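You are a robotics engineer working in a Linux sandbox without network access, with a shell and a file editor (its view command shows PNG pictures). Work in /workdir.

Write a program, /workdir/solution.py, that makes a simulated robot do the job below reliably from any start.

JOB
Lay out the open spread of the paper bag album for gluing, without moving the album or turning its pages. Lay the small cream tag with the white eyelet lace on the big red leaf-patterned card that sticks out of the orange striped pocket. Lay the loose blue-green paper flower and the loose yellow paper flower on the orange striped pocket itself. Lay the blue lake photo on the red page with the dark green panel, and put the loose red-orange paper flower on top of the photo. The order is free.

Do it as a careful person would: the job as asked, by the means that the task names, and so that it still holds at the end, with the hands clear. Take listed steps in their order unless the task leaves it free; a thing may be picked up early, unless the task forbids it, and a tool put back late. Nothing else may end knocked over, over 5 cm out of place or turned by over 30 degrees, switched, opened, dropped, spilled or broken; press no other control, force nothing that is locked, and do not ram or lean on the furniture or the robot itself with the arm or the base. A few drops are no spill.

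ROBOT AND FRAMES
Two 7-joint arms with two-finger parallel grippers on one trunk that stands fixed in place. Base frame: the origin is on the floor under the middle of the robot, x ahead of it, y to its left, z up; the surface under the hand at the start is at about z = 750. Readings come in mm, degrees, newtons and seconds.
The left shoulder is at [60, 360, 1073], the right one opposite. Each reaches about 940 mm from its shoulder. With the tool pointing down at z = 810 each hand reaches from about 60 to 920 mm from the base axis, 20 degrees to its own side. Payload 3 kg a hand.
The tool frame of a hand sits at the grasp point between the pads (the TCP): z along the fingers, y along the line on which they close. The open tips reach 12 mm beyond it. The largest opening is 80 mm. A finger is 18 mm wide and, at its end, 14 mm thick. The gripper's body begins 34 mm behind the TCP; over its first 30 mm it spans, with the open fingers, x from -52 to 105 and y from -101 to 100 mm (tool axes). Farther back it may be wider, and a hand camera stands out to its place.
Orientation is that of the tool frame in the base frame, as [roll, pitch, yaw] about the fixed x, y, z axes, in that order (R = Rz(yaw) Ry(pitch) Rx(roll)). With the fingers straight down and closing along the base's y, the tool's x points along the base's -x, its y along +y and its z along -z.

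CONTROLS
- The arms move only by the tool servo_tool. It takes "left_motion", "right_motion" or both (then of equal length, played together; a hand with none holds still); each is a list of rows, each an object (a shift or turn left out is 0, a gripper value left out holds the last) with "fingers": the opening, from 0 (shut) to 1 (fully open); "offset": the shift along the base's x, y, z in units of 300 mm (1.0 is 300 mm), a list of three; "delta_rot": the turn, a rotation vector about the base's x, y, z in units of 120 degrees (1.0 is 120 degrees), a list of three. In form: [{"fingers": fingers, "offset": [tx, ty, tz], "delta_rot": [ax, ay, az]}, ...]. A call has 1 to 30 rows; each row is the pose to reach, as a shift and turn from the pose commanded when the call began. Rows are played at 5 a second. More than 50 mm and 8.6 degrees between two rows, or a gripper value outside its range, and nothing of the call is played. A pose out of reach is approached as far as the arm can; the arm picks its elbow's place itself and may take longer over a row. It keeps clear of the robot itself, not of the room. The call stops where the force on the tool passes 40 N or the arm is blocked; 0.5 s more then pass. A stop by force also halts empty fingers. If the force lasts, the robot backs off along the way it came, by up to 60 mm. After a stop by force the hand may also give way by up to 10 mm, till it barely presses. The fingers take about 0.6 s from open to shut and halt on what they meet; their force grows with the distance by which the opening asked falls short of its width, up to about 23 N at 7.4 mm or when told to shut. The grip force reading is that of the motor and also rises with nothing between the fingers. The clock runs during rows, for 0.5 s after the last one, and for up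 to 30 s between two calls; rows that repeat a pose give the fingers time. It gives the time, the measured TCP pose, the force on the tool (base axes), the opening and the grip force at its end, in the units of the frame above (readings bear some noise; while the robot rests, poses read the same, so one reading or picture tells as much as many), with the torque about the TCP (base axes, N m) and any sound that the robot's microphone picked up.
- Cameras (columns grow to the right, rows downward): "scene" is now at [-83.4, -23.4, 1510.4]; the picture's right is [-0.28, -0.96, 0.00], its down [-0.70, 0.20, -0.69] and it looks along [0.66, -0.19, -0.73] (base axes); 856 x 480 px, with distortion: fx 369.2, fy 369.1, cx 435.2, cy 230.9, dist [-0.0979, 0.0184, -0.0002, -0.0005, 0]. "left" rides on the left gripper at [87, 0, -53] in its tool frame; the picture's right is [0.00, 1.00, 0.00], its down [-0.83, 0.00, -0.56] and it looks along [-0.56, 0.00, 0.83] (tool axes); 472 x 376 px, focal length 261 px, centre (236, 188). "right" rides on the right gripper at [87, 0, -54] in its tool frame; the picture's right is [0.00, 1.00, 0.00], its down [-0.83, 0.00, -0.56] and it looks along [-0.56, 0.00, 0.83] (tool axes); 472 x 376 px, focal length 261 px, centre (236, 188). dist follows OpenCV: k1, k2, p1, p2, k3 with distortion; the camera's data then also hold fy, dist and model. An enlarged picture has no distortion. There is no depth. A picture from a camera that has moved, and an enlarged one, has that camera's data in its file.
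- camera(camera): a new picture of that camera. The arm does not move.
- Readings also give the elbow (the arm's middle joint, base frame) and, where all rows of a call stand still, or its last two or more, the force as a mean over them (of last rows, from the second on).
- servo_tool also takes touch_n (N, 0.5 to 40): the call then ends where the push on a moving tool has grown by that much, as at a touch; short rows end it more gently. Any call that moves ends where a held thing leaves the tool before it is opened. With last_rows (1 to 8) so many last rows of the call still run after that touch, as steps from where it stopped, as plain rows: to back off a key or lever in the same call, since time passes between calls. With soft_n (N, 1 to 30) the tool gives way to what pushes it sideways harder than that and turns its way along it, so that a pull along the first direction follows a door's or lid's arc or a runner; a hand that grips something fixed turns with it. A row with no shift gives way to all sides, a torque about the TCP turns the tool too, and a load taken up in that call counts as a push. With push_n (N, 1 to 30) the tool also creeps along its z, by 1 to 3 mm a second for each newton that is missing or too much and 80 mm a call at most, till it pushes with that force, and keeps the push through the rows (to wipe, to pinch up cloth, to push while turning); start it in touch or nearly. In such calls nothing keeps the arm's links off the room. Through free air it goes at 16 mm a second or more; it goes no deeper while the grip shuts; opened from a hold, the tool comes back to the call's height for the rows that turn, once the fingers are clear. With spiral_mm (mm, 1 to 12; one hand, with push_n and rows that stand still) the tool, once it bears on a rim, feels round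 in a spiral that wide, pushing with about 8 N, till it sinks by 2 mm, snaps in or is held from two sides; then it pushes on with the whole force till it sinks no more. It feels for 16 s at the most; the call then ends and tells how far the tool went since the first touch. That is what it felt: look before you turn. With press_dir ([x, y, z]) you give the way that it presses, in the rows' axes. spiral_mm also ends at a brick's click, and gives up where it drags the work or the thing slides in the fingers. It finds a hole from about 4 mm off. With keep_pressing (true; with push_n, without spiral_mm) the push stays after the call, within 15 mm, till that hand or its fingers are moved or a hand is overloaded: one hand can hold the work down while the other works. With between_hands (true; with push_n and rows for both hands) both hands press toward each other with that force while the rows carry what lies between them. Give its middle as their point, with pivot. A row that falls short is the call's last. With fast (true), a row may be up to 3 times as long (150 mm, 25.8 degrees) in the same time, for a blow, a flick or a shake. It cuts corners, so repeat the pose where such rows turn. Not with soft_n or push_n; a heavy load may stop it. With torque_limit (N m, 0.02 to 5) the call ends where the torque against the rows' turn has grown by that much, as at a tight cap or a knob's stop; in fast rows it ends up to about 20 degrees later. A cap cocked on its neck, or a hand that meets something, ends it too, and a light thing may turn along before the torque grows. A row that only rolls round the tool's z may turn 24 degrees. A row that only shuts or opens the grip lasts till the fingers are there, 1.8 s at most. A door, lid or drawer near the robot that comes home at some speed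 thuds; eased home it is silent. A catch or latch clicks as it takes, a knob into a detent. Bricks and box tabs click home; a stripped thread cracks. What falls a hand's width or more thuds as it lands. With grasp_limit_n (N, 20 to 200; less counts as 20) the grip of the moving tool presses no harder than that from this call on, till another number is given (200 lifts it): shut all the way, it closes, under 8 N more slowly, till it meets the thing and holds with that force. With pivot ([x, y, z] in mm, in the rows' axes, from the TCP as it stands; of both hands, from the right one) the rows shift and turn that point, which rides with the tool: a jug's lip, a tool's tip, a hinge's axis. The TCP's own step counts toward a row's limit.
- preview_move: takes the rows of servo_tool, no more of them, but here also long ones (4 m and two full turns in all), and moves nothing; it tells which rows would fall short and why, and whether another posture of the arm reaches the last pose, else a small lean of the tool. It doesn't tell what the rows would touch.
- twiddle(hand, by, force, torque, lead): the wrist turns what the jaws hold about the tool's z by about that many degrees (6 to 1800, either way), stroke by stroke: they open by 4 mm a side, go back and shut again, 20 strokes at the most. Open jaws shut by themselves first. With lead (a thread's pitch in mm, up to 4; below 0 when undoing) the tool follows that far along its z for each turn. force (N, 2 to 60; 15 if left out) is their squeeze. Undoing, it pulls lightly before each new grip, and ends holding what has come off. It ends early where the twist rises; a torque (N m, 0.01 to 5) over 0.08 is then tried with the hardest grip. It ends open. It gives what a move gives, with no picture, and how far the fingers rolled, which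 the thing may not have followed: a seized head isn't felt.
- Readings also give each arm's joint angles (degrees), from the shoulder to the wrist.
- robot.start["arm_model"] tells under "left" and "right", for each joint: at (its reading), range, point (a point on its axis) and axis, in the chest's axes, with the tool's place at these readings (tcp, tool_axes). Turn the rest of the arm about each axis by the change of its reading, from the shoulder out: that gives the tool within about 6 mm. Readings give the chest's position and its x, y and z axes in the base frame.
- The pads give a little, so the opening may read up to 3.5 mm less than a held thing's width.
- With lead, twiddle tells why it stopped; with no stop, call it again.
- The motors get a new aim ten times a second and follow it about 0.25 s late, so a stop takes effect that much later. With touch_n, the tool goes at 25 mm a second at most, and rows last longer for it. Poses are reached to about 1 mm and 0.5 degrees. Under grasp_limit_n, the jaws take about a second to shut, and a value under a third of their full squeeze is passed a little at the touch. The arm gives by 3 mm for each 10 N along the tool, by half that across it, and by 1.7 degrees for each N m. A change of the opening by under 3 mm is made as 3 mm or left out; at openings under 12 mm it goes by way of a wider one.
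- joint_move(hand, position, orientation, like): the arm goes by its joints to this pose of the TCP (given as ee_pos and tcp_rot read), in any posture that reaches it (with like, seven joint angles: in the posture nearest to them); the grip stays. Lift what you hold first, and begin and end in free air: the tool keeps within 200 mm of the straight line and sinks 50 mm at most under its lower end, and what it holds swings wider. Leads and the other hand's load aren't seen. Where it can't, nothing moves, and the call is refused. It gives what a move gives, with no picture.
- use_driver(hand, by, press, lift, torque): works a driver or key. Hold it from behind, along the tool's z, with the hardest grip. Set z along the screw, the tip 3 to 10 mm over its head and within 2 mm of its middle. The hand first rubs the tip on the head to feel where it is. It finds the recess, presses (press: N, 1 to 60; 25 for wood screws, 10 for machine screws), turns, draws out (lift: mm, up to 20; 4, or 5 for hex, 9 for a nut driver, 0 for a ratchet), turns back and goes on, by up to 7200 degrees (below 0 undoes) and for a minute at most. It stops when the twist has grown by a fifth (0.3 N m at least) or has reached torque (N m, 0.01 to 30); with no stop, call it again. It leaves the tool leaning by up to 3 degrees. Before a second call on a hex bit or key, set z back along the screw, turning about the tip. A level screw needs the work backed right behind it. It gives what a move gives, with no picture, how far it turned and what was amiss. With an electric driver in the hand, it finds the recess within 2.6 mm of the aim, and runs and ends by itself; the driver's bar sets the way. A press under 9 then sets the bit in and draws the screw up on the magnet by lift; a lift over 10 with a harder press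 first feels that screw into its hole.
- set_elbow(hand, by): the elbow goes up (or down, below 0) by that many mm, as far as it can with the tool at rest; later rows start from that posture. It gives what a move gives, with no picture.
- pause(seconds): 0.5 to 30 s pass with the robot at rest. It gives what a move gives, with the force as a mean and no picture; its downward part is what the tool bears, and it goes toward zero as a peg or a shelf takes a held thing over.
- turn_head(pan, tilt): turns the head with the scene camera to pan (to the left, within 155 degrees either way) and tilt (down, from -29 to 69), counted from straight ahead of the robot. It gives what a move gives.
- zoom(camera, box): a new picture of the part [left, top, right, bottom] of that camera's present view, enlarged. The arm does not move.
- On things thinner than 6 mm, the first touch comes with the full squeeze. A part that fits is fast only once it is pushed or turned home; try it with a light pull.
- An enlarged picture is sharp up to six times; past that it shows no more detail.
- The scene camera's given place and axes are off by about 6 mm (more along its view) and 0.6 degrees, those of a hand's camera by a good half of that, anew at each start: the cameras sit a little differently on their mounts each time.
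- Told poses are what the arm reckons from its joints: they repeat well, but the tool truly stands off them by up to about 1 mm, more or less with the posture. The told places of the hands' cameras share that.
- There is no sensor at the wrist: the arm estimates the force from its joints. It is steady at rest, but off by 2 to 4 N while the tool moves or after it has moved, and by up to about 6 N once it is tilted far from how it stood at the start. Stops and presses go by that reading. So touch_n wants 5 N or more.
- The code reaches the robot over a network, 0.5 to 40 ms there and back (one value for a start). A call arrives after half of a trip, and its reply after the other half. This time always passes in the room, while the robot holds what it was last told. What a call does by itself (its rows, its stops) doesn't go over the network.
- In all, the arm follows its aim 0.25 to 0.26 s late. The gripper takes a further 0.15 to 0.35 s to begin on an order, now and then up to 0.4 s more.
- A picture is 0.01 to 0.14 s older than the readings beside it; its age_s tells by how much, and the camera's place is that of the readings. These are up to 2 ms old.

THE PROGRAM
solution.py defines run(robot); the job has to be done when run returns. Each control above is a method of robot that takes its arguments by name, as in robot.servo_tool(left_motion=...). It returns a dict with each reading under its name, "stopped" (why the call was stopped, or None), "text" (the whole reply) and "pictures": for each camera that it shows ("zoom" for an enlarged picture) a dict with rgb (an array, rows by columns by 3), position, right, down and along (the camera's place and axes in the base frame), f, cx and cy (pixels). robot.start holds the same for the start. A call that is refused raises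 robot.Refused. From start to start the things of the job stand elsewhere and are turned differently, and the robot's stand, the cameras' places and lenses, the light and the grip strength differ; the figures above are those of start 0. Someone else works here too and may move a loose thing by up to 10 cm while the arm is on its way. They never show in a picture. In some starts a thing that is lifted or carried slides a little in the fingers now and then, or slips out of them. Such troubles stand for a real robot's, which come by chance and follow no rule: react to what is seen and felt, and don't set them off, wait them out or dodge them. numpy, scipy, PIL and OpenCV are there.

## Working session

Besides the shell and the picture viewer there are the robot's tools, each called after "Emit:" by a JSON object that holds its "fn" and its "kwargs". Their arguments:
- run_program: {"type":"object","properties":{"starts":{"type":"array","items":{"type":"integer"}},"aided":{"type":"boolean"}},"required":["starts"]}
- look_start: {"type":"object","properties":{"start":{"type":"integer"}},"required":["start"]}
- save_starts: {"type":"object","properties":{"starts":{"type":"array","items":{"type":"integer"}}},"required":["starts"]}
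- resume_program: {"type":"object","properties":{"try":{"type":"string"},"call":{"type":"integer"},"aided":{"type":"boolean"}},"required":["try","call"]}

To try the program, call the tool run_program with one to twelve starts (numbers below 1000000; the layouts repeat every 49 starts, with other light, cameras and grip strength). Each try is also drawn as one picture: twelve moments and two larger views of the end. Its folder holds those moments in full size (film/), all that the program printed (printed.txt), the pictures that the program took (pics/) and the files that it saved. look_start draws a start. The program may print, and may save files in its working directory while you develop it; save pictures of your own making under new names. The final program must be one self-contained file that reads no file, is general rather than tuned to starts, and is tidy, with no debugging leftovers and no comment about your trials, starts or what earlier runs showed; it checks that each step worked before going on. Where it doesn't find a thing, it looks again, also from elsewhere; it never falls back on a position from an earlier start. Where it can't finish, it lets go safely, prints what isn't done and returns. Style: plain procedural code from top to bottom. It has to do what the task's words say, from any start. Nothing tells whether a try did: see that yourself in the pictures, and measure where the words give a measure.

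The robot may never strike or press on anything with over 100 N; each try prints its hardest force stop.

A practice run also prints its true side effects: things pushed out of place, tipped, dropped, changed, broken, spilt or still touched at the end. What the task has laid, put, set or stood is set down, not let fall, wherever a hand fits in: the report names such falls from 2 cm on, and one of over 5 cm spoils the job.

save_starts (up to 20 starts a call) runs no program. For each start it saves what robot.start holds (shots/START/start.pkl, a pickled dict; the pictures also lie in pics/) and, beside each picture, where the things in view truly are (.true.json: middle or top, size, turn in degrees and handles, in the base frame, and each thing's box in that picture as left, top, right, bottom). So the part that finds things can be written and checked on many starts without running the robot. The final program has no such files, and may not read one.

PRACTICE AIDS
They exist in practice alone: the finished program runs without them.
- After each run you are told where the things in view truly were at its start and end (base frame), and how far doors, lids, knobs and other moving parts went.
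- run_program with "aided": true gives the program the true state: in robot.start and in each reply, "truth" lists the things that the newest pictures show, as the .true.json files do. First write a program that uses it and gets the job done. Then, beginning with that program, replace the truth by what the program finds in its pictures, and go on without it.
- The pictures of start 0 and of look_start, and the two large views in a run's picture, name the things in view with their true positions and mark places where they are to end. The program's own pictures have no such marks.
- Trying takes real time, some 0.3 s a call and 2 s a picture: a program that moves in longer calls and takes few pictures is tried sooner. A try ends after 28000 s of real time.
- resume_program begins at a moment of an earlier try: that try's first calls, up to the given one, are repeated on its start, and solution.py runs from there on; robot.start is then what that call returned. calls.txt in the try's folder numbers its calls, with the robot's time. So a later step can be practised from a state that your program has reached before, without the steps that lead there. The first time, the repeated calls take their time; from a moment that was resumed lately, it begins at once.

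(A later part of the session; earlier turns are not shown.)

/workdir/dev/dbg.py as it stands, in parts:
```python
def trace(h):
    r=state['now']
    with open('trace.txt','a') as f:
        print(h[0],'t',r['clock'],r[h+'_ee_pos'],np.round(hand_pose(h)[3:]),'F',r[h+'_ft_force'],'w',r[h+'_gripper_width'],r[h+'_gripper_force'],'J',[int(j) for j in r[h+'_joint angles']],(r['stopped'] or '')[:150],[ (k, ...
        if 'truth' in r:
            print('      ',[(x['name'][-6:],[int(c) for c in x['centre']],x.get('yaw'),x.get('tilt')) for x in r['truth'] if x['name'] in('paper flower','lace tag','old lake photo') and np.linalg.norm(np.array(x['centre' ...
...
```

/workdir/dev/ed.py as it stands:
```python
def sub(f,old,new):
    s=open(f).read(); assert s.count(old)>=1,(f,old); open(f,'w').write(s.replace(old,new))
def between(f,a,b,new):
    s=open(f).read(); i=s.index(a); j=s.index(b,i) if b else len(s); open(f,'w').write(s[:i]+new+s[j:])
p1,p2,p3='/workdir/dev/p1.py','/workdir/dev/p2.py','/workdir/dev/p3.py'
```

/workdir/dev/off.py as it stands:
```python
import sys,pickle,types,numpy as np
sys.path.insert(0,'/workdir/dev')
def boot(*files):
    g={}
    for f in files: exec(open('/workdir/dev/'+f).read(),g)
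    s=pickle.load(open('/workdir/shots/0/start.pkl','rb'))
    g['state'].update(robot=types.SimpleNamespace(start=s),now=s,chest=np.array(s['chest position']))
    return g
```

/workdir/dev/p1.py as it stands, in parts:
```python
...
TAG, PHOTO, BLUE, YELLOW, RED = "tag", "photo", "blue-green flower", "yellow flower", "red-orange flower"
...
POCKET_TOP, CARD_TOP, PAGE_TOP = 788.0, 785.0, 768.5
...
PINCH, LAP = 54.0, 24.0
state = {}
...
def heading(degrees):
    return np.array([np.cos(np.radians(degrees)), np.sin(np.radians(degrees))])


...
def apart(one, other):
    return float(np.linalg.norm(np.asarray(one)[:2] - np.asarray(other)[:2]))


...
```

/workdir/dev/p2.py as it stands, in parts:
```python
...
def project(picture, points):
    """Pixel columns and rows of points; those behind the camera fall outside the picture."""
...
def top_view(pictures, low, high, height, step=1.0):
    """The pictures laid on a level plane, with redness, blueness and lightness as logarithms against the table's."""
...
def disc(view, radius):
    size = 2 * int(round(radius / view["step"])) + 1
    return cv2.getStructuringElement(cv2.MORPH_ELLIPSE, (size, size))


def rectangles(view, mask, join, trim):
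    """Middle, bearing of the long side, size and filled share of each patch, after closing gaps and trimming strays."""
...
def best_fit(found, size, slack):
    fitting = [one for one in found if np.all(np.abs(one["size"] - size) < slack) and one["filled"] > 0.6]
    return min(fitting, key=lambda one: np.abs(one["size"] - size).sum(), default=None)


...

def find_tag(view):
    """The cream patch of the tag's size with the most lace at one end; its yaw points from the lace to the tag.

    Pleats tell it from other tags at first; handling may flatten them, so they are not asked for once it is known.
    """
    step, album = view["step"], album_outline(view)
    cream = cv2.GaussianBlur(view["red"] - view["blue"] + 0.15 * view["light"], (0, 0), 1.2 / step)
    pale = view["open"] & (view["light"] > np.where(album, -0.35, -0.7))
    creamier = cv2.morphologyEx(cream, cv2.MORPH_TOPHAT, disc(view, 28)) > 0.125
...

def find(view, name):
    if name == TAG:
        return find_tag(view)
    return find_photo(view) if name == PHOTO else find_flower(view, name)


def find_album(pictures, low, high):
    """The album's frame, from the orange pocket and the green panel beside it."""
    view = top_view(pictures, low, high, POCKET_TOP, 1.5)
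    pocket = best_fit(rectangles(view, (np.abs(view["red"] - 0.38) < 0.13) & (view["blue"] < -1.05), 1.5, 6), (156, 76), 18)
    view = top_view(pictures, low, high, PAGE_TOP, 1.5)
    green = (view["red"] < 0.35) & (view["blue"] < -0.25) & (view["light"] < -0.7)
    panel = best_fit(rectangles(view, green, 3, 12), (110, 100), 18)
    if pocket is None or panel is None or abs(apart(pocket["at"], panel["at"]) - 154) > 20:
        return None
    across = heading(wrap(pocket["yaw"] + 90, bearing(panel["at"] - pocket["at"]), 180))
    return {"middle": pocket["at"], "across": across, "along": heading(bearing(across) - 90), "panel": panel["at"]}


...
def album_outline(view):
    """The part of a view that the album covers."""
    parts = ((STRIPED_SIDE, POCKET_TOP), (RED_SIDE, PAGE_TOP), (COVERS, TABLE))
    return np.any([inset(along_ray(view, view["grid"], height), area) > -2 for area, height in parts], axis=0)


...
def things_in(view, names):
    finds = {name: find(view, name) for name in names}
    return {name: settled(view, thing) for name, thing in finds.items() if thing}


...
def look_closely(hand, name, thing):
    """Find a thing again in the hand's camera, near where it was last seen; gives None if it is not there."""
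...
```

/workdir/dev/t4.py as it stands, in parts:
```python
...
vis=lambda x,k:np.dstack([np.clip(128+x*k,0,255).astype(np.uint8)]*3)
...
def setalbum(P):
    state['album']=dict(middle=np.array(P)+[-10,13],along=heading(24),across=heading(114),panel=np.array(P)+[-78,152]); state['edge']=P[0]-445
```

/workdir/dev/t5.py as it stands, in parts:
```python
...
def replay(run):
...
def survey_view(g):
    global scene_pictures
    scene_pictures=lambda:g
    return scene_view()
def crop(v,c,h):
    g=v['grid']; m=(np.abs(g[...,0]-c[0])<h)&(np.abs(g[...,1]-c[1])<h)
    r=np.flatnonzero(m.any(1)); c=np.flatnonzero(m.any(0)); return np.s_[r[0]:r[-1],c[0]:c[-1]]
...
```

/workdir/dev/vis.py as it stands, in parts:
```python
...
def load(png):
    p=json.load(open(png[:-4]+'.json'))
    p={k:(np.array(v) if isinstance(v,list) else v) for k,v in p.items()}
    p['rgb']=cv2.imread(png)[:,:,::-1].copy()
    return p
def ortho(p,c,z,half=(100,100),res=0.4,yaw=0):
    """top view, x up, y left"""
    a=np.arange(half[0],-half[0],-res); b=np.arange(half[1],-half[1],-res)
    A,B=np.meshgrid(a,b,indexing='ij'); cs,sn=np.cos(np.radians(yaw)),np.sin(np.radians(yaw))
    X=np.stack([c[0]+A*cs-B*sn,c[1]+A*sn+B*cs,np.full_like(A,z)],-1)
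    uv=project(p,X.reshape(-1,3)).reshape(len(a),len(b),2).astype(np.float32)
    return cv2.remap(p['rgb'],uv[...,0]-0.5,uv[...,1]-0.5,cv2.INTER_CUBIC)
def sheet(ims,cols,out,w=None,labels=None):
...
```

View /workdir/runs/028_start98/pics/030_right.png

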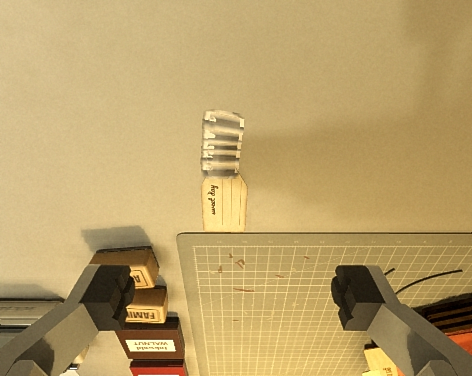

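View /workdir/tmp/s.png

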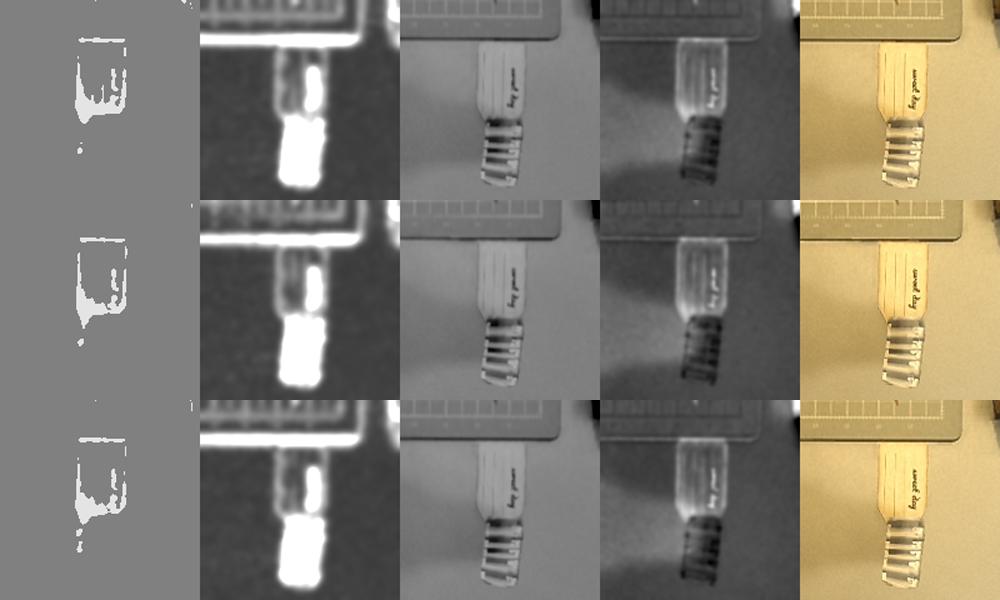

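```bash
cd /workdir && ls runs/028_start98 runs/028_start98/film; sed -n 258,290p runs/028_start98/trace.txt | cut -c1-330; cat runs/028_start98/printed.txt; cat dev/t4.py; cat dev/t9.py
```

```text
runs/028_start98:
calls.txt
film
film.png
pics
printed.txt
solution.py
trace.txt

runs/028_start98/film:
00_0s.png
01_20s.png
02_38s.png
03_57s.png
04_79s.png
05_102s.png
06_122s.png
07_145s.png
08_175s.png
09_207s.png
10_247s.png
11_274s.png
## plan {hand:right grasp:[ 550.8 -417.5  763.     0.     0.     0. ] release:[ 846.3 -150.9  895.7   14.9    4.8    1.3] cost:5.0}
r t 256.6 [550.6, -417.3, 880.3] [ 0. -0. -0.] F [-1.1, 1.3, -0.5] w 46.6 0.0 J [-7, 9, 0, 138, 0, 31, -6]  
       []
## look {tag:None}
r t 257.6 [550.5, -417.0, 899.7] [-0. -0. -0.] F [-1.2, 0.4, -0.6] w 46.6 0.1 J [-7, 7, 0, 138, 0, 34, -6]  
       []
r t 260.0 [400.7, -539.1, 1019.7] [-25.   0.   0.] F [-0.4, -0.8, -0.6] w 46.6 0.2 J [-27, -25, 0, 152, 0, 52, -2]  
       []
r t 263.1 [428.8, -329.9, 1000.4] [-0. -0. -0.] F [-1.1, -0.6, -0.4] w 46.6 0.0 J [4, -25, 0, 156, 0, 49, 4]  
       []
r t 265.2 [598.8, -110.0, 999.9] [-0. -0. -0.] F [-1.0, -1.2, 1.4] w 46.6 0.1 J [24, 12, 0, 113, 0, 54, 25]  
       []
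r t 268.2 [400.9, -539.6, 1020.1] [-25.  -0.   0.] F [-2.0, 1.0, 0.7] w 46.6 0.0 J [-27, -24, 0, 152, 0, 52, -2]  
       []
l t 270.4 [598.2, 129.6, 1000.4] [ 0. -0.  0.] F [0.6, 0.4, 0.5] w 46.3 0.2 J [23, 10, 0, 115, 0, 53, 23]  
       []
l t 272.5 [428.2, 350.1, 1000.5] [ 0. -0.  0.] F [0.2, -0.4, -0.9] w 46.3 0.0 J [1, -26, 0, 156, 0, 49, 1]  
       []
## survey {blue-green flower:{at:[832.8 -47.2] score:0.99 on:788.0} yellow flower:{at:[797.9 -63. ] score:0.87 on:788.0} photo:{at:[739.   72.7] yaw:-66.37 size:[104.6  79.7] filled:0.68 on:768.5} red-orange flower:{at:[745.9  90.8] score:0.96 on:768.5}}
l t 274.1 [399.4, 540.9, 1020.3] [25.  0. -0.] F [0.8, 0.0, 0.2] w 46.3 0.0 J [-28, -25, 0, 152, 0, 52, -3]  
       []
tag: it is no longer where the right hand can take it
tag: it is no longer where the right hand can take it
yellow flower: it slipped out of the fingers
tag: it is no longer where the right hand can take it
tag: it is no longer where the right hand can take it
tag: it is no longer where the right hand can take it
Not done: tag
import sys,time; sys.path.insert(0,'dev')
from off import *
from vis import ortho,sheet,load
for _f in ('p1.py','p2.py','p3.py'): exec(open('/workdir/dev/'+_f).read())
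_s=pickle.load(open('/workdir/shots/0/start.pkl','rb')); state.update(robot=types.SimpleNamespace(start=_s),now=_s,handled=set()); note=lambda *a:None
np.set_printoptions(precision=1,suppress=True,linewidth=200)
vis=lambda x,k:np.dstack([np.clip(128+x*k,0,255).astype(np.uint8)]*3)
def panels(f,c,z,half=90,step=1.0):
    p=load(f); c=np.array(c,float); v=top_view([p],c-half,c+half,z,step)
    return np.hstack([ortho(p,c,z,(half,half),step)[::-1,::-1],vis(v['red'],200),vis(v['blue'],200),vis(v['light'],150),vis(v['red']-v['blue']-0.2,400)])[::-1,::-1].copy()
def setalbum(P):
    state['album']=dict(middle=np.array(P)+[-10,13],along=heading(24),across=heading(114),panel=np.array(P)+[-78,152]); state['edge']=P[0]-445
exec(open('/workdir/dev/t5.py').read().split("if __name__")[0])
for run in sys.argv[1:]:
    G=replay(run); t=state['first finds'].get(TAG); o=[]
    o.append(''.join(n[0] for n in state['first finds'])+' last:'+''.join(f"{n[0]}{int(x['on'])-750} " for n,x in things_in(survey_view(G[-1]),ORDER).items()))
    for f in sorted(glob.glob(f'runs/{run}/pics/*.png')):
        if 'zoom' in f or 'scene' in f or '000_' in f: continue
        p=load(f); hand_picture=lambda h:p
        if (26 if run>'019' else 0)<int(f.split('/')[-1][:3])<52 and np.linalg.norm(np.array(p['position'][:2])-t['lace'])<100 and p['position'][2]<950:
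            r=look_closely('right',TAG,t); o.append(f.split('/')[-1][:3]+(f" {np.round(r['at'])} {r['yaw']:.0f} {r['size'][0]:.0f}" if r else ' None'))
    print(run,*o,sep=' | ')
```

```bash
cd /workdir && cat dev/t5.py dev/t12.py; ls runs | tr '\n' ' '; cat > tmp/a.py <<'E'
exec(open('/workdir/dev/t4.py').read())
setalbum((810,-83))
p=load('runs/028_start98/pics/030_right.png'); c=np.array([590,-426.]); v=top_view([p],c-80,c+80,751)
for nm,(x,y) in dict(face=(600,-420),face2=(580,-420),table=(590,-480),table2=(590,-370),lace=(545,-425),mat=(650,-420)).items():
    i,j=int(x-510),int(y+506)
    s=(slice(i-4,i+5),slice(j-4,j+5))
    cc,rr=project(p,np.array([[x,y,751.]]))
    print(nm,[round(float(v[k][s].mean()),3) for k in('red','blue','light')],p['rgb'][int(rr[0])-2:int(rr[0])+3,int(cc[0])-2:int(cc[0])+3].reshape(-1,3).mean(0))
E
python3 tmp/a.py
```

```text
exec(open('/workdir/dev/t4.py').read())
import glob,re
def replay(run):
    d=f'runs/{run}/pics/'
    fs=sorted(glob.glob(d+'*zoom*.png'))
    line=[l for l in open(f'runs/{run}/trace.txt') if l.startswith('## place')][0]
    A=[np.array([float(x) for x in m.split()]) for m in re.findall(r'\[([^\]]*)\]',line)]
    ac=(A[3]-A[0]); ac=heading(114)
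    state['album']=dict(middle=A[0],across=ac,along=heading(24),panel=A[3]); state['scene shift']=A[4]; state['edge']=float(re.search(r'edge:([\d.]+)',line).group(1))
    groups=[[load(f) for f in fs[i:i+3]] for i in range(0,len(fs),3)]
    v=table_view(groups[0]); v['open']=v['seen']&~album_outline(v)
    state['first pictures']=groups[0]; state['first finds']=things_in(v,ORDER)
    return groups
def survey_view(g):
    global scene_pictures
    scene_pictures=lambda:g
    return scene_view()
def crop(v,c,h):
    g=v['grid']; m=(np.abs(g[...,0]-c[0])<h)&(np.abs(g[...,1]-c[1])<h)
    r=np.flatnonzero(m.any(1)); c=np.flatnonzero(m.any(0)); return np.s_[r[0]:r[-1],c[0]:c[-1]]
if __name__=='__main__':
    G=replay(sys.argv[1]); ims=[]
    for k in eval(sys.argv[2]):
        v=survey_view(G[k])
        print(k,{n:(t['at'],t['on'],round(float(t.get('score',0)),2),t.get('size')) for n,t in things_in(v,ORDER).items()})
        S=crop(v,eval(sys.argv[3]),130)
        ims.append(np.hstack([vis(v['light'][S],150),vis((v['red']-v['blue']+.15*v['light'])[S],300),vis(v['open'][S]*1.0,100)])[::-1,::-1].copy())
    sheet(ims,1,'tmp/s.png',1000)
exec(open('/workdir/dev/t5.py').read().split("if __name__")[0])
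def show(t): return t and f"{np.round(t['at'])} y{t['yaw']:.0f} s{t['score']:.0f} L{t['size'][0]:.0f} on{t['on']:.0f}"
for run in sys.argv[1:]:
    state['handled']=set(); G=replay(run); a=state['first finds'].get(TAG); state['handled']={TAG}
    print(run[4:],show(a),'|',show(things_in(survey_view(G[-1]),[TAG]).get(TAG)))
003_start0 004_start0 005_start0 006_start0 007_start0 008_start0 009_start0 010_start0 011_start1 011_start11 011_start12 011_start13 011_start14 011_start18 011_start2 011_start20 011_start24 011_start3 011_start5 011_start8 012_start0 013_start0 014_start0 015_start0 016_start0 017_start0 018_start1 018_start11 018_start5 018_start6 019_start15 019_start4 019_start6 019_start9 020_start10 020_start2 020_start3 020_start5 020_start7 020_start8 021_start5 022_start5 023_start12 023_start14 023_start16 023_start19 023_start21 023_start27 024_start13 024_start17 024_start18 024_start20 024_start22 024_start23 024_start24 024_start25 024_start26 024_start28 024_start29 025_start52 025_start61 025_start71 025_start78 026_start19 026_start6 027_start19 027_start6 028_start100 028_start102 028_start104 028_start105 028_start107 028_start109 028_start98 028_start99 face [-0.022, -0.064, 0.182] [247.9 219.  132.4]
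face2 [0.046, -0.141, 0.028] [227.7 185.4 103.2]
table [0.001, 0.001, 0.012] [221.3 194.4 134. ]
table2 [0.012, -0.034, -0.033] [200.4 168.8 103.2]
lace [0.013, -0.007, -0.234] [209.5 181.8 125.9]
mat [0.005, -0.013, -0.1] [187.3 161.2 100.8]
```

```bash
cd /workdir && head -50 runs/028_start98/calls.txt | cut -c1-150 | tail -25; grep -m3 "ce tag" runs/028_start98/trace.txt; cat dev/off.py | head -40; ls shots | wc -l; nproc; free -g | head -2
```

```text
26 38.9 s servo_tool
27 40.5 s joint_move
28 40.5 s zoom
29 40.5 s zoom
30 40.6 s zoom
31 43.1 s joint_move
32 43.2 s camera
33 44.2 s servo_tool
34 45.8 s joint_move
35 45.8 s zoom
36 45.9 s zoom
37 45.9 s zoom
38 49.8 s joint_move
39 49.8 s camera
40 51.2 s servo_tool
41 51.2 s camera
42 52.4 s servo_tool
43 57.0 s servo_tool
44 57.7 s servo_tool
45 59.4 s servo_tool
46 61.2 s servo_tool
47 65.3 s servo_tool
48 66.2 s servo_tool
49 68.1 s servo_tool
50 69.2 s servo_tool
import sys,pickle,types,numpy as np
sys.path.insert(0,'/workdir/dev')
def boot(*files):
    g={}
    for f in files: exec(open('/workdir/dev/'+f).read(),g)
    s=pickle.load(open('/workdir/shots/0/start.pkl','rb'))
    g['state'].update(robot=types.SimpleNamespace(start=s),now=s,chest=np.array(s['chest position']))
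    return g
30
2
               total        used        free      shared  buff/cache   available
Mem:               3           0           3           0           0           3
```

```bash
cd /workdir && cat > dev/t13.py <<'E'
# cache top views of hand looks at the tag on the table, with the scene's find as a reference
exec(open('/workdir/dev/t5.py').read().split("if __name__")[0])
import os
out=[]
for run in sorted(os.listdir('runs')):
    if run<'017' or not os.path.exists(f'runs/{run}/trace.txt'): continue
    try: state['handled']=set(); G=replay(run)
    except Exception as e: print(run,'skip',e); continue
    t=state['first finds'].get(TAG)
    if not t: print(run,'no tag'); continue
    zs=[int(f.split('/')[-1][:3]) for f in sorted(glob.glob(f'runs/{run}/pics/*zoom*.png'))]
    for f in sorted(glob.glob(f'runs/{run}/pics/*.png')):
        if 'zoom' in f or 'scene' in f or '000_' in f: continue
        p=load(f); k=int(f.split('/')[-1][:3])
        if (zs[5] if len(zs)>5 else 0)<k<(zs[6] if len(zs)>6 and run!='028_start98' else 60) and np.linalg.norm(np.array(p['position'][:2])-t['lace'])<100 and p['position'][2]<950:
            out.append(dict(f=f,ref=t,album=dict(state['album']),edge=state['edge'],z=p['position'][2]))
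pickle.dump(out,open('tmp/taglooks.pkl','wb')); print(len(out))
E
time python3 dev/t13.py
cat > dev/t14.py <<'E'
exec(open('/workdir/dev/t5.py').read().split("if __name__")[0])
L=pickle.load(open('tmp/taglooks.pkl','rb')); res={}
for o in L:
    state.update(album=o['album'],edge=o['edge'],handled=set()); p=load(o['f']); hand_picture=lambda h:p
    r=look_closely('right',TAG,o['ref']); res[o['f']]=r and (r['at'],r['yaw'],r['lace'],r['score'],r['size'])
pickle.dump(res,open(sys.argv[1],'wb'))
for hi in (1,0):
    S=[o for o in L if (o['z']>880)==hi]; print('high' if hi else 'low',len(S),'None:',[o['f'][5:-4].replace('/pics','').replace('start','') for o in S if res[o['f']] is None])
if len(sys.argv)>2:
    old=pickle.load(open(sys.argv[2],'rb'))
    for o in L:
        a,b=old[o['f']],res[o['f']]
        if b is not None and (a is None or apart(a[2],b[2])>2):
            print(o['f'][5:-4],int(o['z']),'ref',o['ref']['at'],round(o['ref']['yaw']),'old',a and (a[0],round(a[1])),'new',b[0],round(b[1]),int(b[3]),b[4])
E
time python3 dev/t14.py tmp/r0.pkl
```

```text
021_start5 skip list index out of range
022_start5 skip list index out of range
028_start98 no tag
103
high 58 None: []
low 45 None: ['018_5/019_right', '020_10/032_right', '020_5/032_right', '020_7/032_right', '024_23/032_right', '024_24/033_right', '024_26/033_right', '024_28/033_right', '025_52/033_right', '025_71/033_right', '026_6/034_right', '027_19/033_right']
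real	0m45.648s
user	0m41.107s
sys	0m3.803s

real	0m12.773s
user	0m10.659s
sys	0m2.492s
```

```bash
cd /workdir && ls runs/028_start98/pics | head -12; cat > tmp/a.py <<'E'
exec(open('/workdir/dev/t5.py').read().split("if __name__")[0])
G=replay('028_start98')
v=top_view(G[0],(450,-550),(1080,550),POCKET_TOP,1.5)
S=crop(v,(760,-30),260)
print(rectangles(v,(np.abs(v["red"] - 0.38) < 0.13) & (v["blue"] < -1.05), 1.5, 6))
w=top_view(G[0],(450,-550),(1080,550),PAGE_TOP,1.5)
green = (w["red"] < 0.35) & (w["blue"] < -0.25) & (w["light"] < -0.7)
print(rectangles(w, green, 3, 12))
for nm,vv,c in(('pocket',v,(797,-60)),('panel',w,(730,80))):
    s=crop(vv,c,20); print(nm,[np.percentile(vv[k][s],[10,50,90]).round(2).tolist() for k in('red','blue','light')])
im=np.hstack([ortho(G[0][2],np.array([760,-30.]),770,(260,260),1.5)[:v['red'][S].shape[0],:v['red'][S].shape[1]][::-1,::-1],vis(((np.abs(v["red"] - 0.38) < 0.13) & (v["blue"] < -1.05))[S]*1.,100),vis(green[S]*1.,100)])[::-1,::-1].copy()
sheet([im],1,'tmp/s.png',1100)
E
python3 tmp/a.py
```

```text
000_left.json
000_left.png
000_right.json
000_right.png
000_scene.json
000_scene.png
004_scene.json
004_scene.png
005_zoom.json
005_zoom.png
006_zoom.json
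006_zoom.png
[{'at': array([816.6, -83.5]), 'yaw': 23.498565673828125, 'size': array([160.9, 136.5]), 'filled': np.float64(0.6106736866074642)}, {'at': array([884.2, 432.6]), 'yaw': -4.398712158203125, 'size': array([44.9, 42. ]), 'filled': np.float64(0.6922916308451397)}]
[{'at': array([736.1,  84.9]), 'yaw': 23.962491989135742, 'size': array([110.6,  99.5]), 'filled': np.float64(0.9791632545210741)}]
pocket [[0.34, 0.35, 0.36], [-2.18, -2.02, -1.85], [-0.07, -0.04, -0.02]]
panel [[0.04, 0.06, 0.07], [-0.61, -0.56, -0.51], [-1.02, -0.97, -0.87]]
```

View /workdir/tmp/s.png

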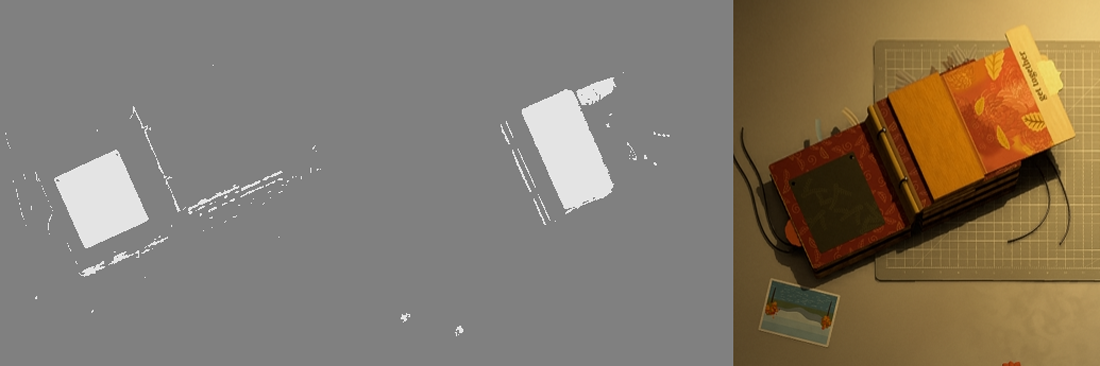

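```bash
cd /workdir && cat > tmp/e.py <<'E'
exec(open('dev/ed.py').read())
sub(p2,'''    pocket = best_fit(rectangles(view, (np.abs(view["red"] - 0.38) < 0.13) & (view["blue"] < -1.05), 1.5, 6), (156, 76), 18)
''','''    orange = (np.abs(view["red"] - 0.38) < 0.13) & (view["blue"] < -1.05)
    pocket = best_fit(rectangles(view, orange, 1.5, 6) + rectangles(view, orange, 3, 22), (156, 76), 18)
''')
between(p2,'def find_tag(view):','def find(view, name):','''def tag_faces(view, cream, album):
    """Patches of the tag's size that stand out from the table by their colour, or else by their lightness too."""
    pale = view["open"] & (view["light"] > np.where(album, -0.35, -0.7)) & (cream < 0.5)
    light = cv2.GaussianBlur(view["light"], (0, 0), 1.2 / view["step"])
    patches = []
    for trust, sign, least in ((1.0, cream, 0.125), (0.85, cream + 0.5 * light, 0.14), (0.7, cream, 0.07)):
        raised = cv2.morphologyEx(sign, cv2.MORPH_TOPHAT, disc(view, 28)) > least
        for patch in rectangles(view, np.where(album, cream > -0.1, raised) & pale, 4, 15):
            length, width = patch["size"]
            if 53 < length < 84 and 35 < width < 48 and patch["filled"] > 0.7 and patch["at"][0] > state["edge"]:
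                patches.append({**patch, "trust": trust})
    return patches


def find_tag(view):
    """The cream patch of the tag's size with the most lace at one end; its yaw points from the lace to the tag.

    Pleats tell it from other tags at first; handling may flatten them, so they are not asked for once it is known.
    """
    step, album = view["step"], album_outline(view)
    cream = cv2.GaussianBlur(view["red"] - view["blue"] + 0.15 * view["light"], (0, 0), 1.2 / step)
    ripple = np.abs(view["light"] - cv2.GaussianBlur(view["light"], (0, 0), 2.5 / step))
    rippled = (cv2.GaussianBlur(ripple, (0, 0), 2.5 / step) > 0.025) & (cream < 0.12)
    lace = np.where(album, cream < 0.44, rippled) & view["open"]
    pleats = cv2.morphologyEx(lace.astype(np.uint8), cv2.MORPH_CLOSE, disc(view, 2))
    pleats = np.where(album, lace, cv2.morphologyEx(pleats, cv2.MORPH_OPEN, disc(view, 7)) > 0)
    weight = (pleats + np.where(album, 1, 0.15) * lace) * step ** 2
    found = []
    for patch in tag_faces(view, cream, album):
        for yaw in (patch["yaw"], patch["yaw"] + 180):
            middle = patch["at"] + heading(yaw) * (patch["size"][0] / 2 - 38)
            back, side = (middle - view["grid"]) @ heading(yaw), (view["grid"] - middle) @ heading(yaw + 90)
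            end = (back > 43) & (back < 68) & (np.abs(side) < 30)
            aside = (weight * side)[end].sum() / (weight[end].sum() + 1)
            found.append({"at": middle, "yaw": yaw, "score": weight[end].sum() * patch["trust"], "size": patch["size"],
                          "lace": middle - PINCH * heading(yaw) + aside * heading(yaw + 90)})
    least = 0 if TAG in state["handled"] else 400
    return max((one for one in found if one["score"] >= least), key=lambda one: one["score"], default=None)


''')
E
python3 tmp/e.py; python3 dev/t13.py; python3 dev/t14.py tmp/r1.pkl; git diff --stat 2>/dev/null | tail -1; cat > tmp/c.py <<'E'
import pickle,numpy as np
a=pickle.load(open('tmp/r0.pkl','rb')); b=pickle.load(open('tmp/r1.pkl','rb'))
for f in b:
    x,y=a.get(f),b[f]
    if y is not None and (x is None or np.linalg.norm(x[2]-y[2])>2): print(f[5:],x and (x[0].round(),round(x[1]),x[2].round()),'->',y[0].round(),round(y[1]),y[2].round(),int(y[3]),y[4].round())
E
python3 tmp/c.py
```

```text
021_start5 skip list index out of range
022_start5 skip list index out of range
103
high 59 None: ['028_98/030_right', '028_98/038_right']
low 44 None: ['020_10/032_right', '024_24/033_right']
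018_start5/pics/019_right.png None -> [ 440. -390.] 96 [ 441. -444.] 966 [66. 44.]
020_start5/pics/032_right.png None -> [ 438. -391.] 96 [ 438. -445.] 898 [66. 45.]
020_start7/pics/032_right.png None -> [ 469. -438.] -39 [ 425. -406.] 1071 [55. 39.]
023_start14/pics/032_right.png (array([ 564., -276.]), 180, array([ 618., -275.])) -> [ 504. -181.] 138 [ 545. -216.] 1292 [78. 42.]
024_start26/pics/033_right.png None -> [ 452. -344.] 173 [ 506. -348.] 949 [58. 40.]
024_start28/pics/033_right.png None -> [ 668. -250.] -45 [ 638. -203.] 839 [69. 40.]
025_start52/pics/033_right.png None -> [ 441. -275.] -45 [ 404. -235.] 776 [55. 42.]
025_start71/pics/033_right.png None -> [507. -86.] 198 [553. -53.] 470 [69. 37.]
026_start6/pics/034_right.png None -> [455. -71.] -73 [433. -21.] 1190 [72. 40.]
027_start19/pics/033_right.png None -> [502. -78.] 180 [556. -85.] 783 [56. 43.]
```

```bash
cd /workdir && cat > dev/t15.py <<'E'
exec(open('/workdir/dev/t5.py').read().split("if __name__")[0])
L=pickle.load(open('tmp/taglooks.pkl','rb')); ims=[]
for key in sys.argv[1:]:
    o=[o for o in L if key.split('/')[0]+'/' in o['f'] and key.split('/')[1] in o['f'].split('/')[-1]][0]
    state.update(album=o['album'],edge=o['edge'],handled=set()); p=load(o['f']); c=o['ref']['at']; h=130
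    view=top_view([p],c-h,c+h,751)
    cream = cv2.GaussianBlur(view["red"] - view["blue"] + 0.15 * view["light"], (0, 0), 1.2); light = cv2.GaussianBlur(view["light"], (0, 0), 1.2)
    th=lambda s:cv2.morphologyEx(s, cv2.MORPH_TOPHAT, disc(view, 28))
    print(key,c,find_tag(view))
    ims.append(np.hstack([ortho(p,c,751,(h,h),1)[::-1,::-1],vis(th(cream)-.125,800),vis(th(cream+.5*light)-.14,800),vis(th(light)-.1,800)])[::-1,::-1].copy())
sheet(ims,1,'tmp/s.png',1040)
E
python3 dev/t15.py start98/030 023_start14/032 020_start10/032 024_start24/033; grep -n "tag" runs/023_start14/trace.txt | head -12 | cut -c1-260
```

```text
start98/030 [ 599.2 -416.8] None
023_start14/032 [ 572.4 -274.8] {'at': array([ 564.4, -275.8]), 'yaw': 180.0, 'score': np.float64(1180.25), 'size': array([55., 42.]), 'lace': array([ 618.4, -275.2])}
020_start10/032 [ 549.7 -295.5] None
024_start24/033 [ 400.4 -367.9] None
28:## survey {tag:{at:[ 572.4 -274.8] yaw:176.63 score:911.25 size:[69.2 40.2] lace:[ 626.5 -274.5] on:750.0} blue-green flower:{at:[661.7 326.3] score:0.99 on:750.0} yellow flower:{at:[572.8 -74.9] score:0.86 on:750.0} photo:{at:[465.4 290. ] yaw:-71.11 size:
32:## look {tag:{at:[ 569.4 -277.3] yaw:180.0 score:938.0 size:[60. 41.] lace:[ 623.4 -276.8]}}
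34:       [('ce tag', [572, -279, 751], -1.0, 0)]
35:## look {tag:{at:[ 564.4 -277.3] yaw:180.0 score:989.0 size:[56. 42.] lace:[ 618.4 -276.3]}}
37:       [('ce tag', [572, -279, 751], -1.0, 0)]
39:       [('ce tag', [572, -279, 751], -1.0, 0)]
41:       [('ce tag', [572, -279, 751], -1.0, 0)]
43:       [('ce tag', [572, -279, 751], -1.0, 1)]
45:       [('ce tag', [602, -276, 853], -24.0, 78)]
47:       [('ce tag', [885, -53, 860], -160.0, 82)]
49:       [('ce tag', [896, -46, 860], -158.0, 79)]
51:       [('ce tag', [869, -62, 794], -165.0, 13)]
```

View /workdir/tmp/s.png

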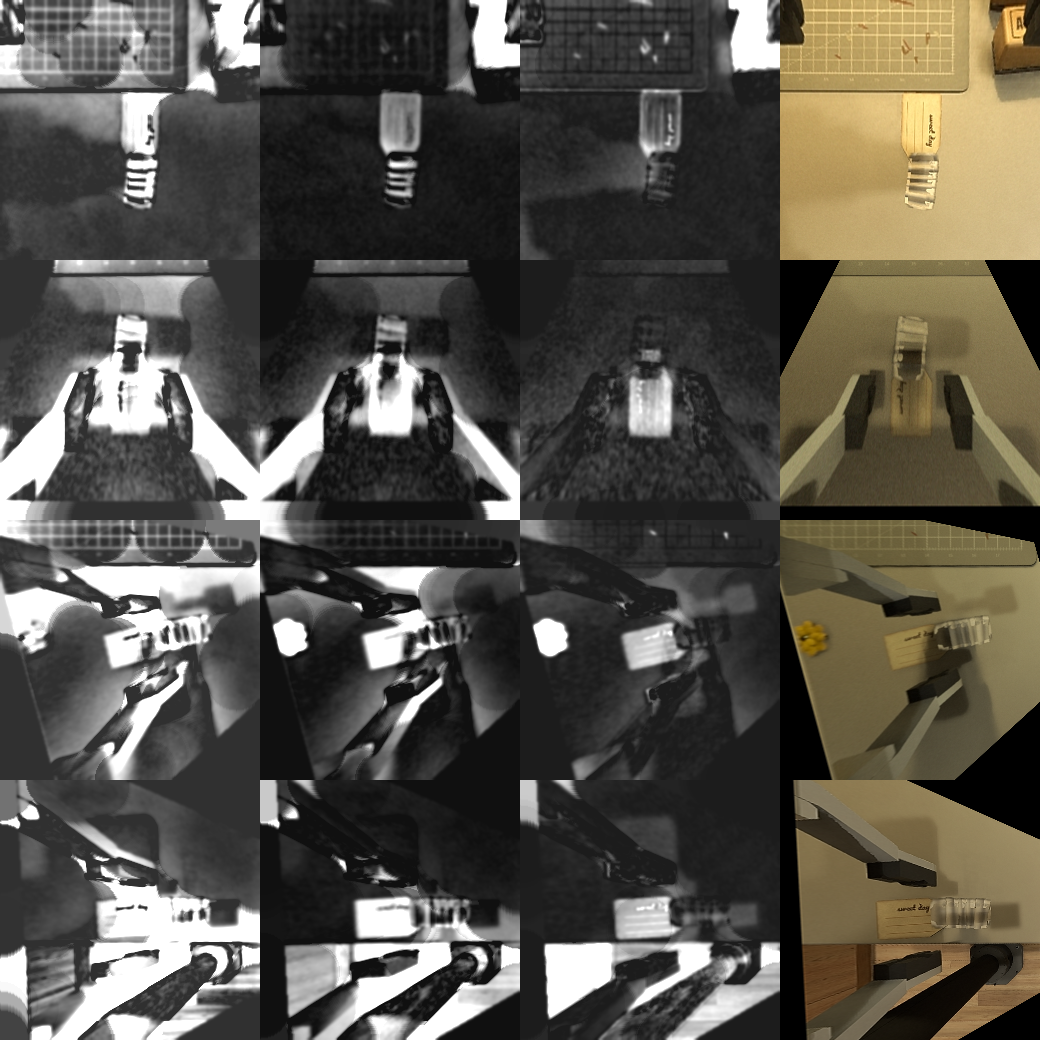

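```bash
cd /workdir && cat > tmp/a.py <<'E'
exec(open('/workdir/dev/t5.py').read().split("if __name__")[0])
L=pickle.load(open('tmp/taglooks.pkl','rb'))
o=[o for o in L if 'start98' in o['f']][0]
state.update(album=o['album'],edge=o['edge'],handled={TAG}); p=load(o['f']); c=o['ref']['at']; h=190
view=top_view([p],c-h,c+h,751)
cream = cv2.GaussianBlur(view["red"] - view["blue"] + 0.15 * view["light"], (0, 0), 1.2); light = cv2.GaussianBlur(view["light"], (0, 0), 1.2)
th=lambda s:cv2.morphologyEx(s, cv2.MORPH_TOPHAT, disc(view, 28))
for s,t in((cream+.5*light,.14),(cream+.5*light,.11),(cream+.5*light,.09),(cream,.07),(cream,.05)):
    print(t,[(r['at'],r['size'],round(r['filled'],2)) for r in rectangles(view,th(s)>t,4,15) if apart(r['at'],c)<50])
print(find_tag(view))
print(th(cream+.5*light)[165:235:6,155:205:3].round(2).tolist())
E
python3 tmp/a.py
```

```text
0.14 []
0.11 [(array([ 606.2, -427.2]), array([56., 39.]), np.float64(0.92))]
0.09 [(array([ 606.2, -427.8]), array([58., 40.]), np.float64(0.92))]
0.07 []
0.05 [(array([ 578.4, -420. ]), array([81.6, 45.1]), np.float64(0.72))]
None
[[0.009999999776482582, 0.0, 0.0, 0.0, 0.0, 0.0, 0.0, 0.0, 0.0, 0.0, 0.0, 0.0, 0.05999999865889549, 0.07999999821186066, 0.009999999776482582, 0.009999999776482582, 0.019999999552965164], [0.009999999776482582, 0.0, 0.03999999910593033, 0.1599999964237213, 0.1899999976158142, 0.18000000715255737, 0.18000000715255737, 0.1899999976158142, 0.20000000298023224, 0.20999999344348907, 0.23000000417232513, 0.23999999463558197, 0.25999999046325684, 0.25, 0.10999999940395355, 0.009999999776482582, 0.009999999776482582], [0.0, 0.019999999552965164, 0.15000000596046448, 0.18000000715255737, 0.12999999523162842, 0.10000000149011612, 0.10999999940395355, 0.1599999964237213, 0.1899999976158142, 0.18000000715255737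, 0.18000000715255737, 0.20000000298023224, 0.2199999988079071, 0.23999999463558197, 0.20999999344348907, 0.07000000029802322, 0.0], [0.0, 0.029999999329447746, 0.15000000596046448, 0.1599999964237213, 0.07999999821186066, 0.07000000029802322, 0.11999999731779099, 0.1599999964237213, 0.17000000178813934, 0.15000000596046448, 0.1599999964237213, 0.17000000178813934, 0.18000000715255737, 0.1899999976158142, 0.18000000715255737, 0.07000000029802322, 0.0], [0.009999999776482582, 0.03999999910593033, 0.1599999964237213, 0.14000000059604645, 0.09000000357627869, 0.07999999821186066, 0.10999999940395355, 0.15000000596046448, 0.17000000178813934, 0.14000000059604645, 0.15000000596046448, 0.1599999964237213, 0.15000000596046448, 0.17000000178813934, 0.17000000178813934, 0.07000000029802322, 0.0], [0.009999999776482582, 0.03999999910593033, 0.15000000596046448, 0.15000000596046448, 0.10000000149011612, 0.07000000029802322, 0.10999999940395355, 0.15000000596046448, 0.1599999964237213, 0.14000000059604645, 0.15000000596046448, 0.14000000059604645, 0.14000000059604645, 0.1599999964237213, 0.17000000178813934, 0.05999999865889549, 0.009999999776482582], [0.019999999552965164, 0.05000000074505806, 0.1599999964237213, 0.15000000596046448, 0.10999999940395355, 0.07999999821186066, 0.10000000149011612, 0.14000000059604645, 0.1599999964237213, 0.14000000059604645, 0.15000000596046448, 0.14000000059604645, 0.14000000059604645, 0.1599999964237213, 0.17000000178813934, 0.05999999865889549, 0.009999999776482582], [0.009999999776482582, 0.05999999865889549, 0.15000000596046448, 0.14000000059604645, 0.10999999940395355, 0.10999999940395355, 0.11999999731779099, 0.14000000059604645, 0.15000000596046448, 0.14000000059604645, 0.15000000596046448, 0.14000000059604645, 0.14000000059604645, 0.1599999964237213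, 0.17000000178813934, 0.05000000074505806, 0.009999999776482582], [0.029999999329447746, 0.07000000029802322, 0.15000000596046448, 0.14000000059604645, 0.12999999523162842, 0.14000000059604645, 0.12999999523162842, 0.12999999523162842, 0.14000000059604645, 0.14000000059604645, 0.14000000059604645, 0.12999999523162842, 0.14000000059604645, 0.1599999964237213, 0.1599999964237213, 0.05000000074505806, 0.019999999552965164], [0.029999999329447746, 0.07999999821186066, 0.17000000178813934, 0.14000000059604645, 0.11999999731779099, 0.12999999523162842, 0.11999999731779099, 0.10999999940395355, 0.11999999731779099, 0.12999999523162842, 0.12999999523162842, 0.14000000059604645, 0.15000000596046448, 0.15000000596046448, 0.14000000059604645, 0.05000000074505806, 0.029999999329447746], [0.0, 0.029999999329447746, 0.11999999731779099, 0.12999999523162842, 0.11999999731779099, 0.11999999731779099, 0.11999999731779099, 0.12999999523162842, 0.12999999523162842, 0.12999999523162842, 0.14000000059604645, 0.14000000059604645, 0.14000000059604645, 0.15000000596046448, 0.11999999731779099, 0.019999999552965164, 0.0], [0.0, 0.0, 0.0, 0.0, 0.0, 0.0, 0.0, 0.0, 0.0, 0.0, 0.0, 0.009999999776482582, 0.009999999776482582, 0.009999999776482582, 0.0, 0.0, 0.0]]
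```

```bash
cd /workdir && cat > tmp/e.py <<'E'
exec(open('dev/ed.py').read())
sub(p2,'''    for trust, sign, least in ((1.0, cream, 0.125), (0.85, cream + 0.5 * light, 0.14), (0.7, cream, 0.07)):
        raised = cv2.morphologyEx(sign, cv2.MORPH_TOPHAT, disc(view, 28)) > least
''','''    for trust, share, least in ((1.0, 0.0, 0.125), (0.85, 0.5, 0.14), (0.8, 0.5, 0.085), (0.7, 0.0, 0.07)):
        raised = cv2.morphologyEx(cream + share * light, cv2.MORPH_TOPHAT, disc(view, 28)) > least
        raised &= (cream > -0.02) | (share == 0)
''')
sub(p2,'''            found.append({"at": middle, "yaw": yaw, "score": weight[end].sum() * patch["trust"], "size": patch["size"],
                          "lace": middle - PINCH * heading(yaw) + aside * heading(yaw + 90)})
''','''            score = patch["trust"] * (min(weight[end].sum(), 850) + weight[end].sum() / 20)
            found.append({"at": middle, "yaw": yaw, "score": score, "size": patch["size"],
                          "lace": middle - PINCH * heading(yaw) + aside * heading(yaw + 90)})
''')
E
python3 tmp/e.py; python3 dev/t14.py tmp/r1.pkl; python3 tmp/c.py
```

```text
high 59 None: []
low 44 None: ['020_10/032_right', '024_24/033_right']
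018_start5/pics/019_right.png None -> [ 440. -390.] 96 [ 441. -444.] 770 [66. 44.]
020_start5/pics/032_right.png None -> [ 438. -391.] 96 [ 438. -445.] 767 [66. 45.]
020_start7/pics/032_right.png None -> [ 469. -438.] -39 [ 425. -406.] 776 [55. 39.]
024_start26/pics/033_right.png None -> [ 452. -344.] 173 [ 506. -348.] 769 [58. 40.]
024_start28/pics/033_right.png None -> [ 666. -249.] -45 [ 637. -202.] 765 [66. 38.]
025_start52/pics/033_right.png None -> [ 441. -274.] -45 [ 404. -235.] 724 [55. 40.]
025_start71/pics/033_right.png None -> [506. -87.] 198 [552. -57.] 492 [72. 39.]
026_start6/pics/034_right.png None -> [455. -71.] -73 [433. -21.] 782 [72. 40.]
027_start19/pics/033_right.png None -> [502. -78.] 180 [556. -85.] 634 [56. 43.]
028_start98/pics/030_right.png None -> [ 597. -428.] 0 [ 543. -427.] 720 [58. 40.]
028_start98/pics/038_right.png None -> [ 598. -428.] 0 [ 544. -428.] 719 [59. 40.]
```

```bash
cd /workdir && cat > dev/t16.py <<'E'
# compare tag finds of all surveys offline with what the run itself noted
exec(open('/workdir/dev/t5.py').read().split("if __name__")[0])
import os
def show(t): return t and f"{np.round(t['at'])} y{t['yaw']:.0f} s{t['score']:.0f} L{t['size'][0]:.0f} on{t['on']:.0f}"
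for run in sorted(os.listdir('runs')):
    if run<sys.argv[1] or not os.path.exists(f'runs/{run}/trace.txt'): continue
    try: state['handled']=set(); G=replay(run)
    except Exception: continue
    S=[l for l in open(f'runs/{run}/trace.txt') if l.startswith('## survey')]
    out=[]
    for k,(g,l) in enumerate(zip(G[len(G)-len(S):],S)):
        state['handled']={TAG} if k and 'start98' not in run else set()
        t=things_in(survey_view(g),[TAG]).get(TAG)
        m=re.search(r'tag:\{at:\[([^\]]*)\]',l); ref=m and np.array([float(x) for x in m.group(1).split()])
        if t is None or ref is None or apart(t['at'],ref)>8: out.append(f"{k}: {show(t)} was {ref}")
    print(run,len(S),out or '')
E
time python3 dev/t16.py 019 | grep "\["
```

```text
020_start5 7 ['1: [615.  18.] y90 s764 L57 on750 was [779.5 -88.2]', '2: [615.  19.] y97 s764 L58 on750 was [779.5 -88.3]']
023_start21 7 ['2: [ 738. -145.] y119 s777 L83 on750 was [837.9 -99.5]', '4: [659.  24.] y101 s715 L66 on750 was [837.9 -99.4]', '6: [ 739. -144.] y126 s787 L76 on750 was [838.3 -97.5]']
024_start24 7 ['1: [ 741. -193.] y120 s771 L83 on750 was [ 840.7 -141.9]', '2: [ 742. -193.] y126 s778 L82 on750 was [ 840.5 -141.9]', '3: [ 741. -194.] y118 s764 L79 on750 was [ 840.5 -141.9]', '4: [ 741. -193.] y122 s769 L82 on750 was [ 840.5 -141.9]', '5: [ 741. -193.] y121 s775 L81 on750 was [ 840.2 -141.3]', '6: [ 742. -193.] y124 s778 L82 on750 was [ 840.2 -141.3]']
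024_start28 6 ['5: [ 784. -142.] y117 s773 L83 on750 was [860.2 -95. ]']
025_start61 7 ['1: [713.  25.] y101 s302 L61 on750 was None', '2: [714.  23.] y101 s262 L63 on750 was None', '3: [712.  23.] y103 s338 L71 on750 was None', '4: [716.  28.] y-90 s764 L54 on750 was None', '5: None was None', '6: None was None']
025_start71 8 ['2: [ 755. -482.] y262 s82 L69 on750 was None', '3: [ 755. -482.] y261 s101 L69 on750 was None', '4: [ 738. -146.] y118 s769 L75 on750 was None', '5: [631.  95.] y117 s518 L75 on750 was None', '6: [ 755. -482.] y263 s110 L69 on750 was None', '7: [ 755. -482.] y262 s83 L69 on750 was None']
025_start78 7 ['1: None was None', '2: None was None', '3: [ 769. -477.] y-77 s8 L82 on750 was None', '4: [527. 275.] y162 s163 L66 on750 was None', '5: None was None', '6: [ 767. -472.] y103 s65 L82 on750 was None']
028_start98 11 ['10: [ 599. -417.] y0 s764 L57 on750 was None']
real	4m27.476s
user	4m13.721s
sys	0m19.333s
```

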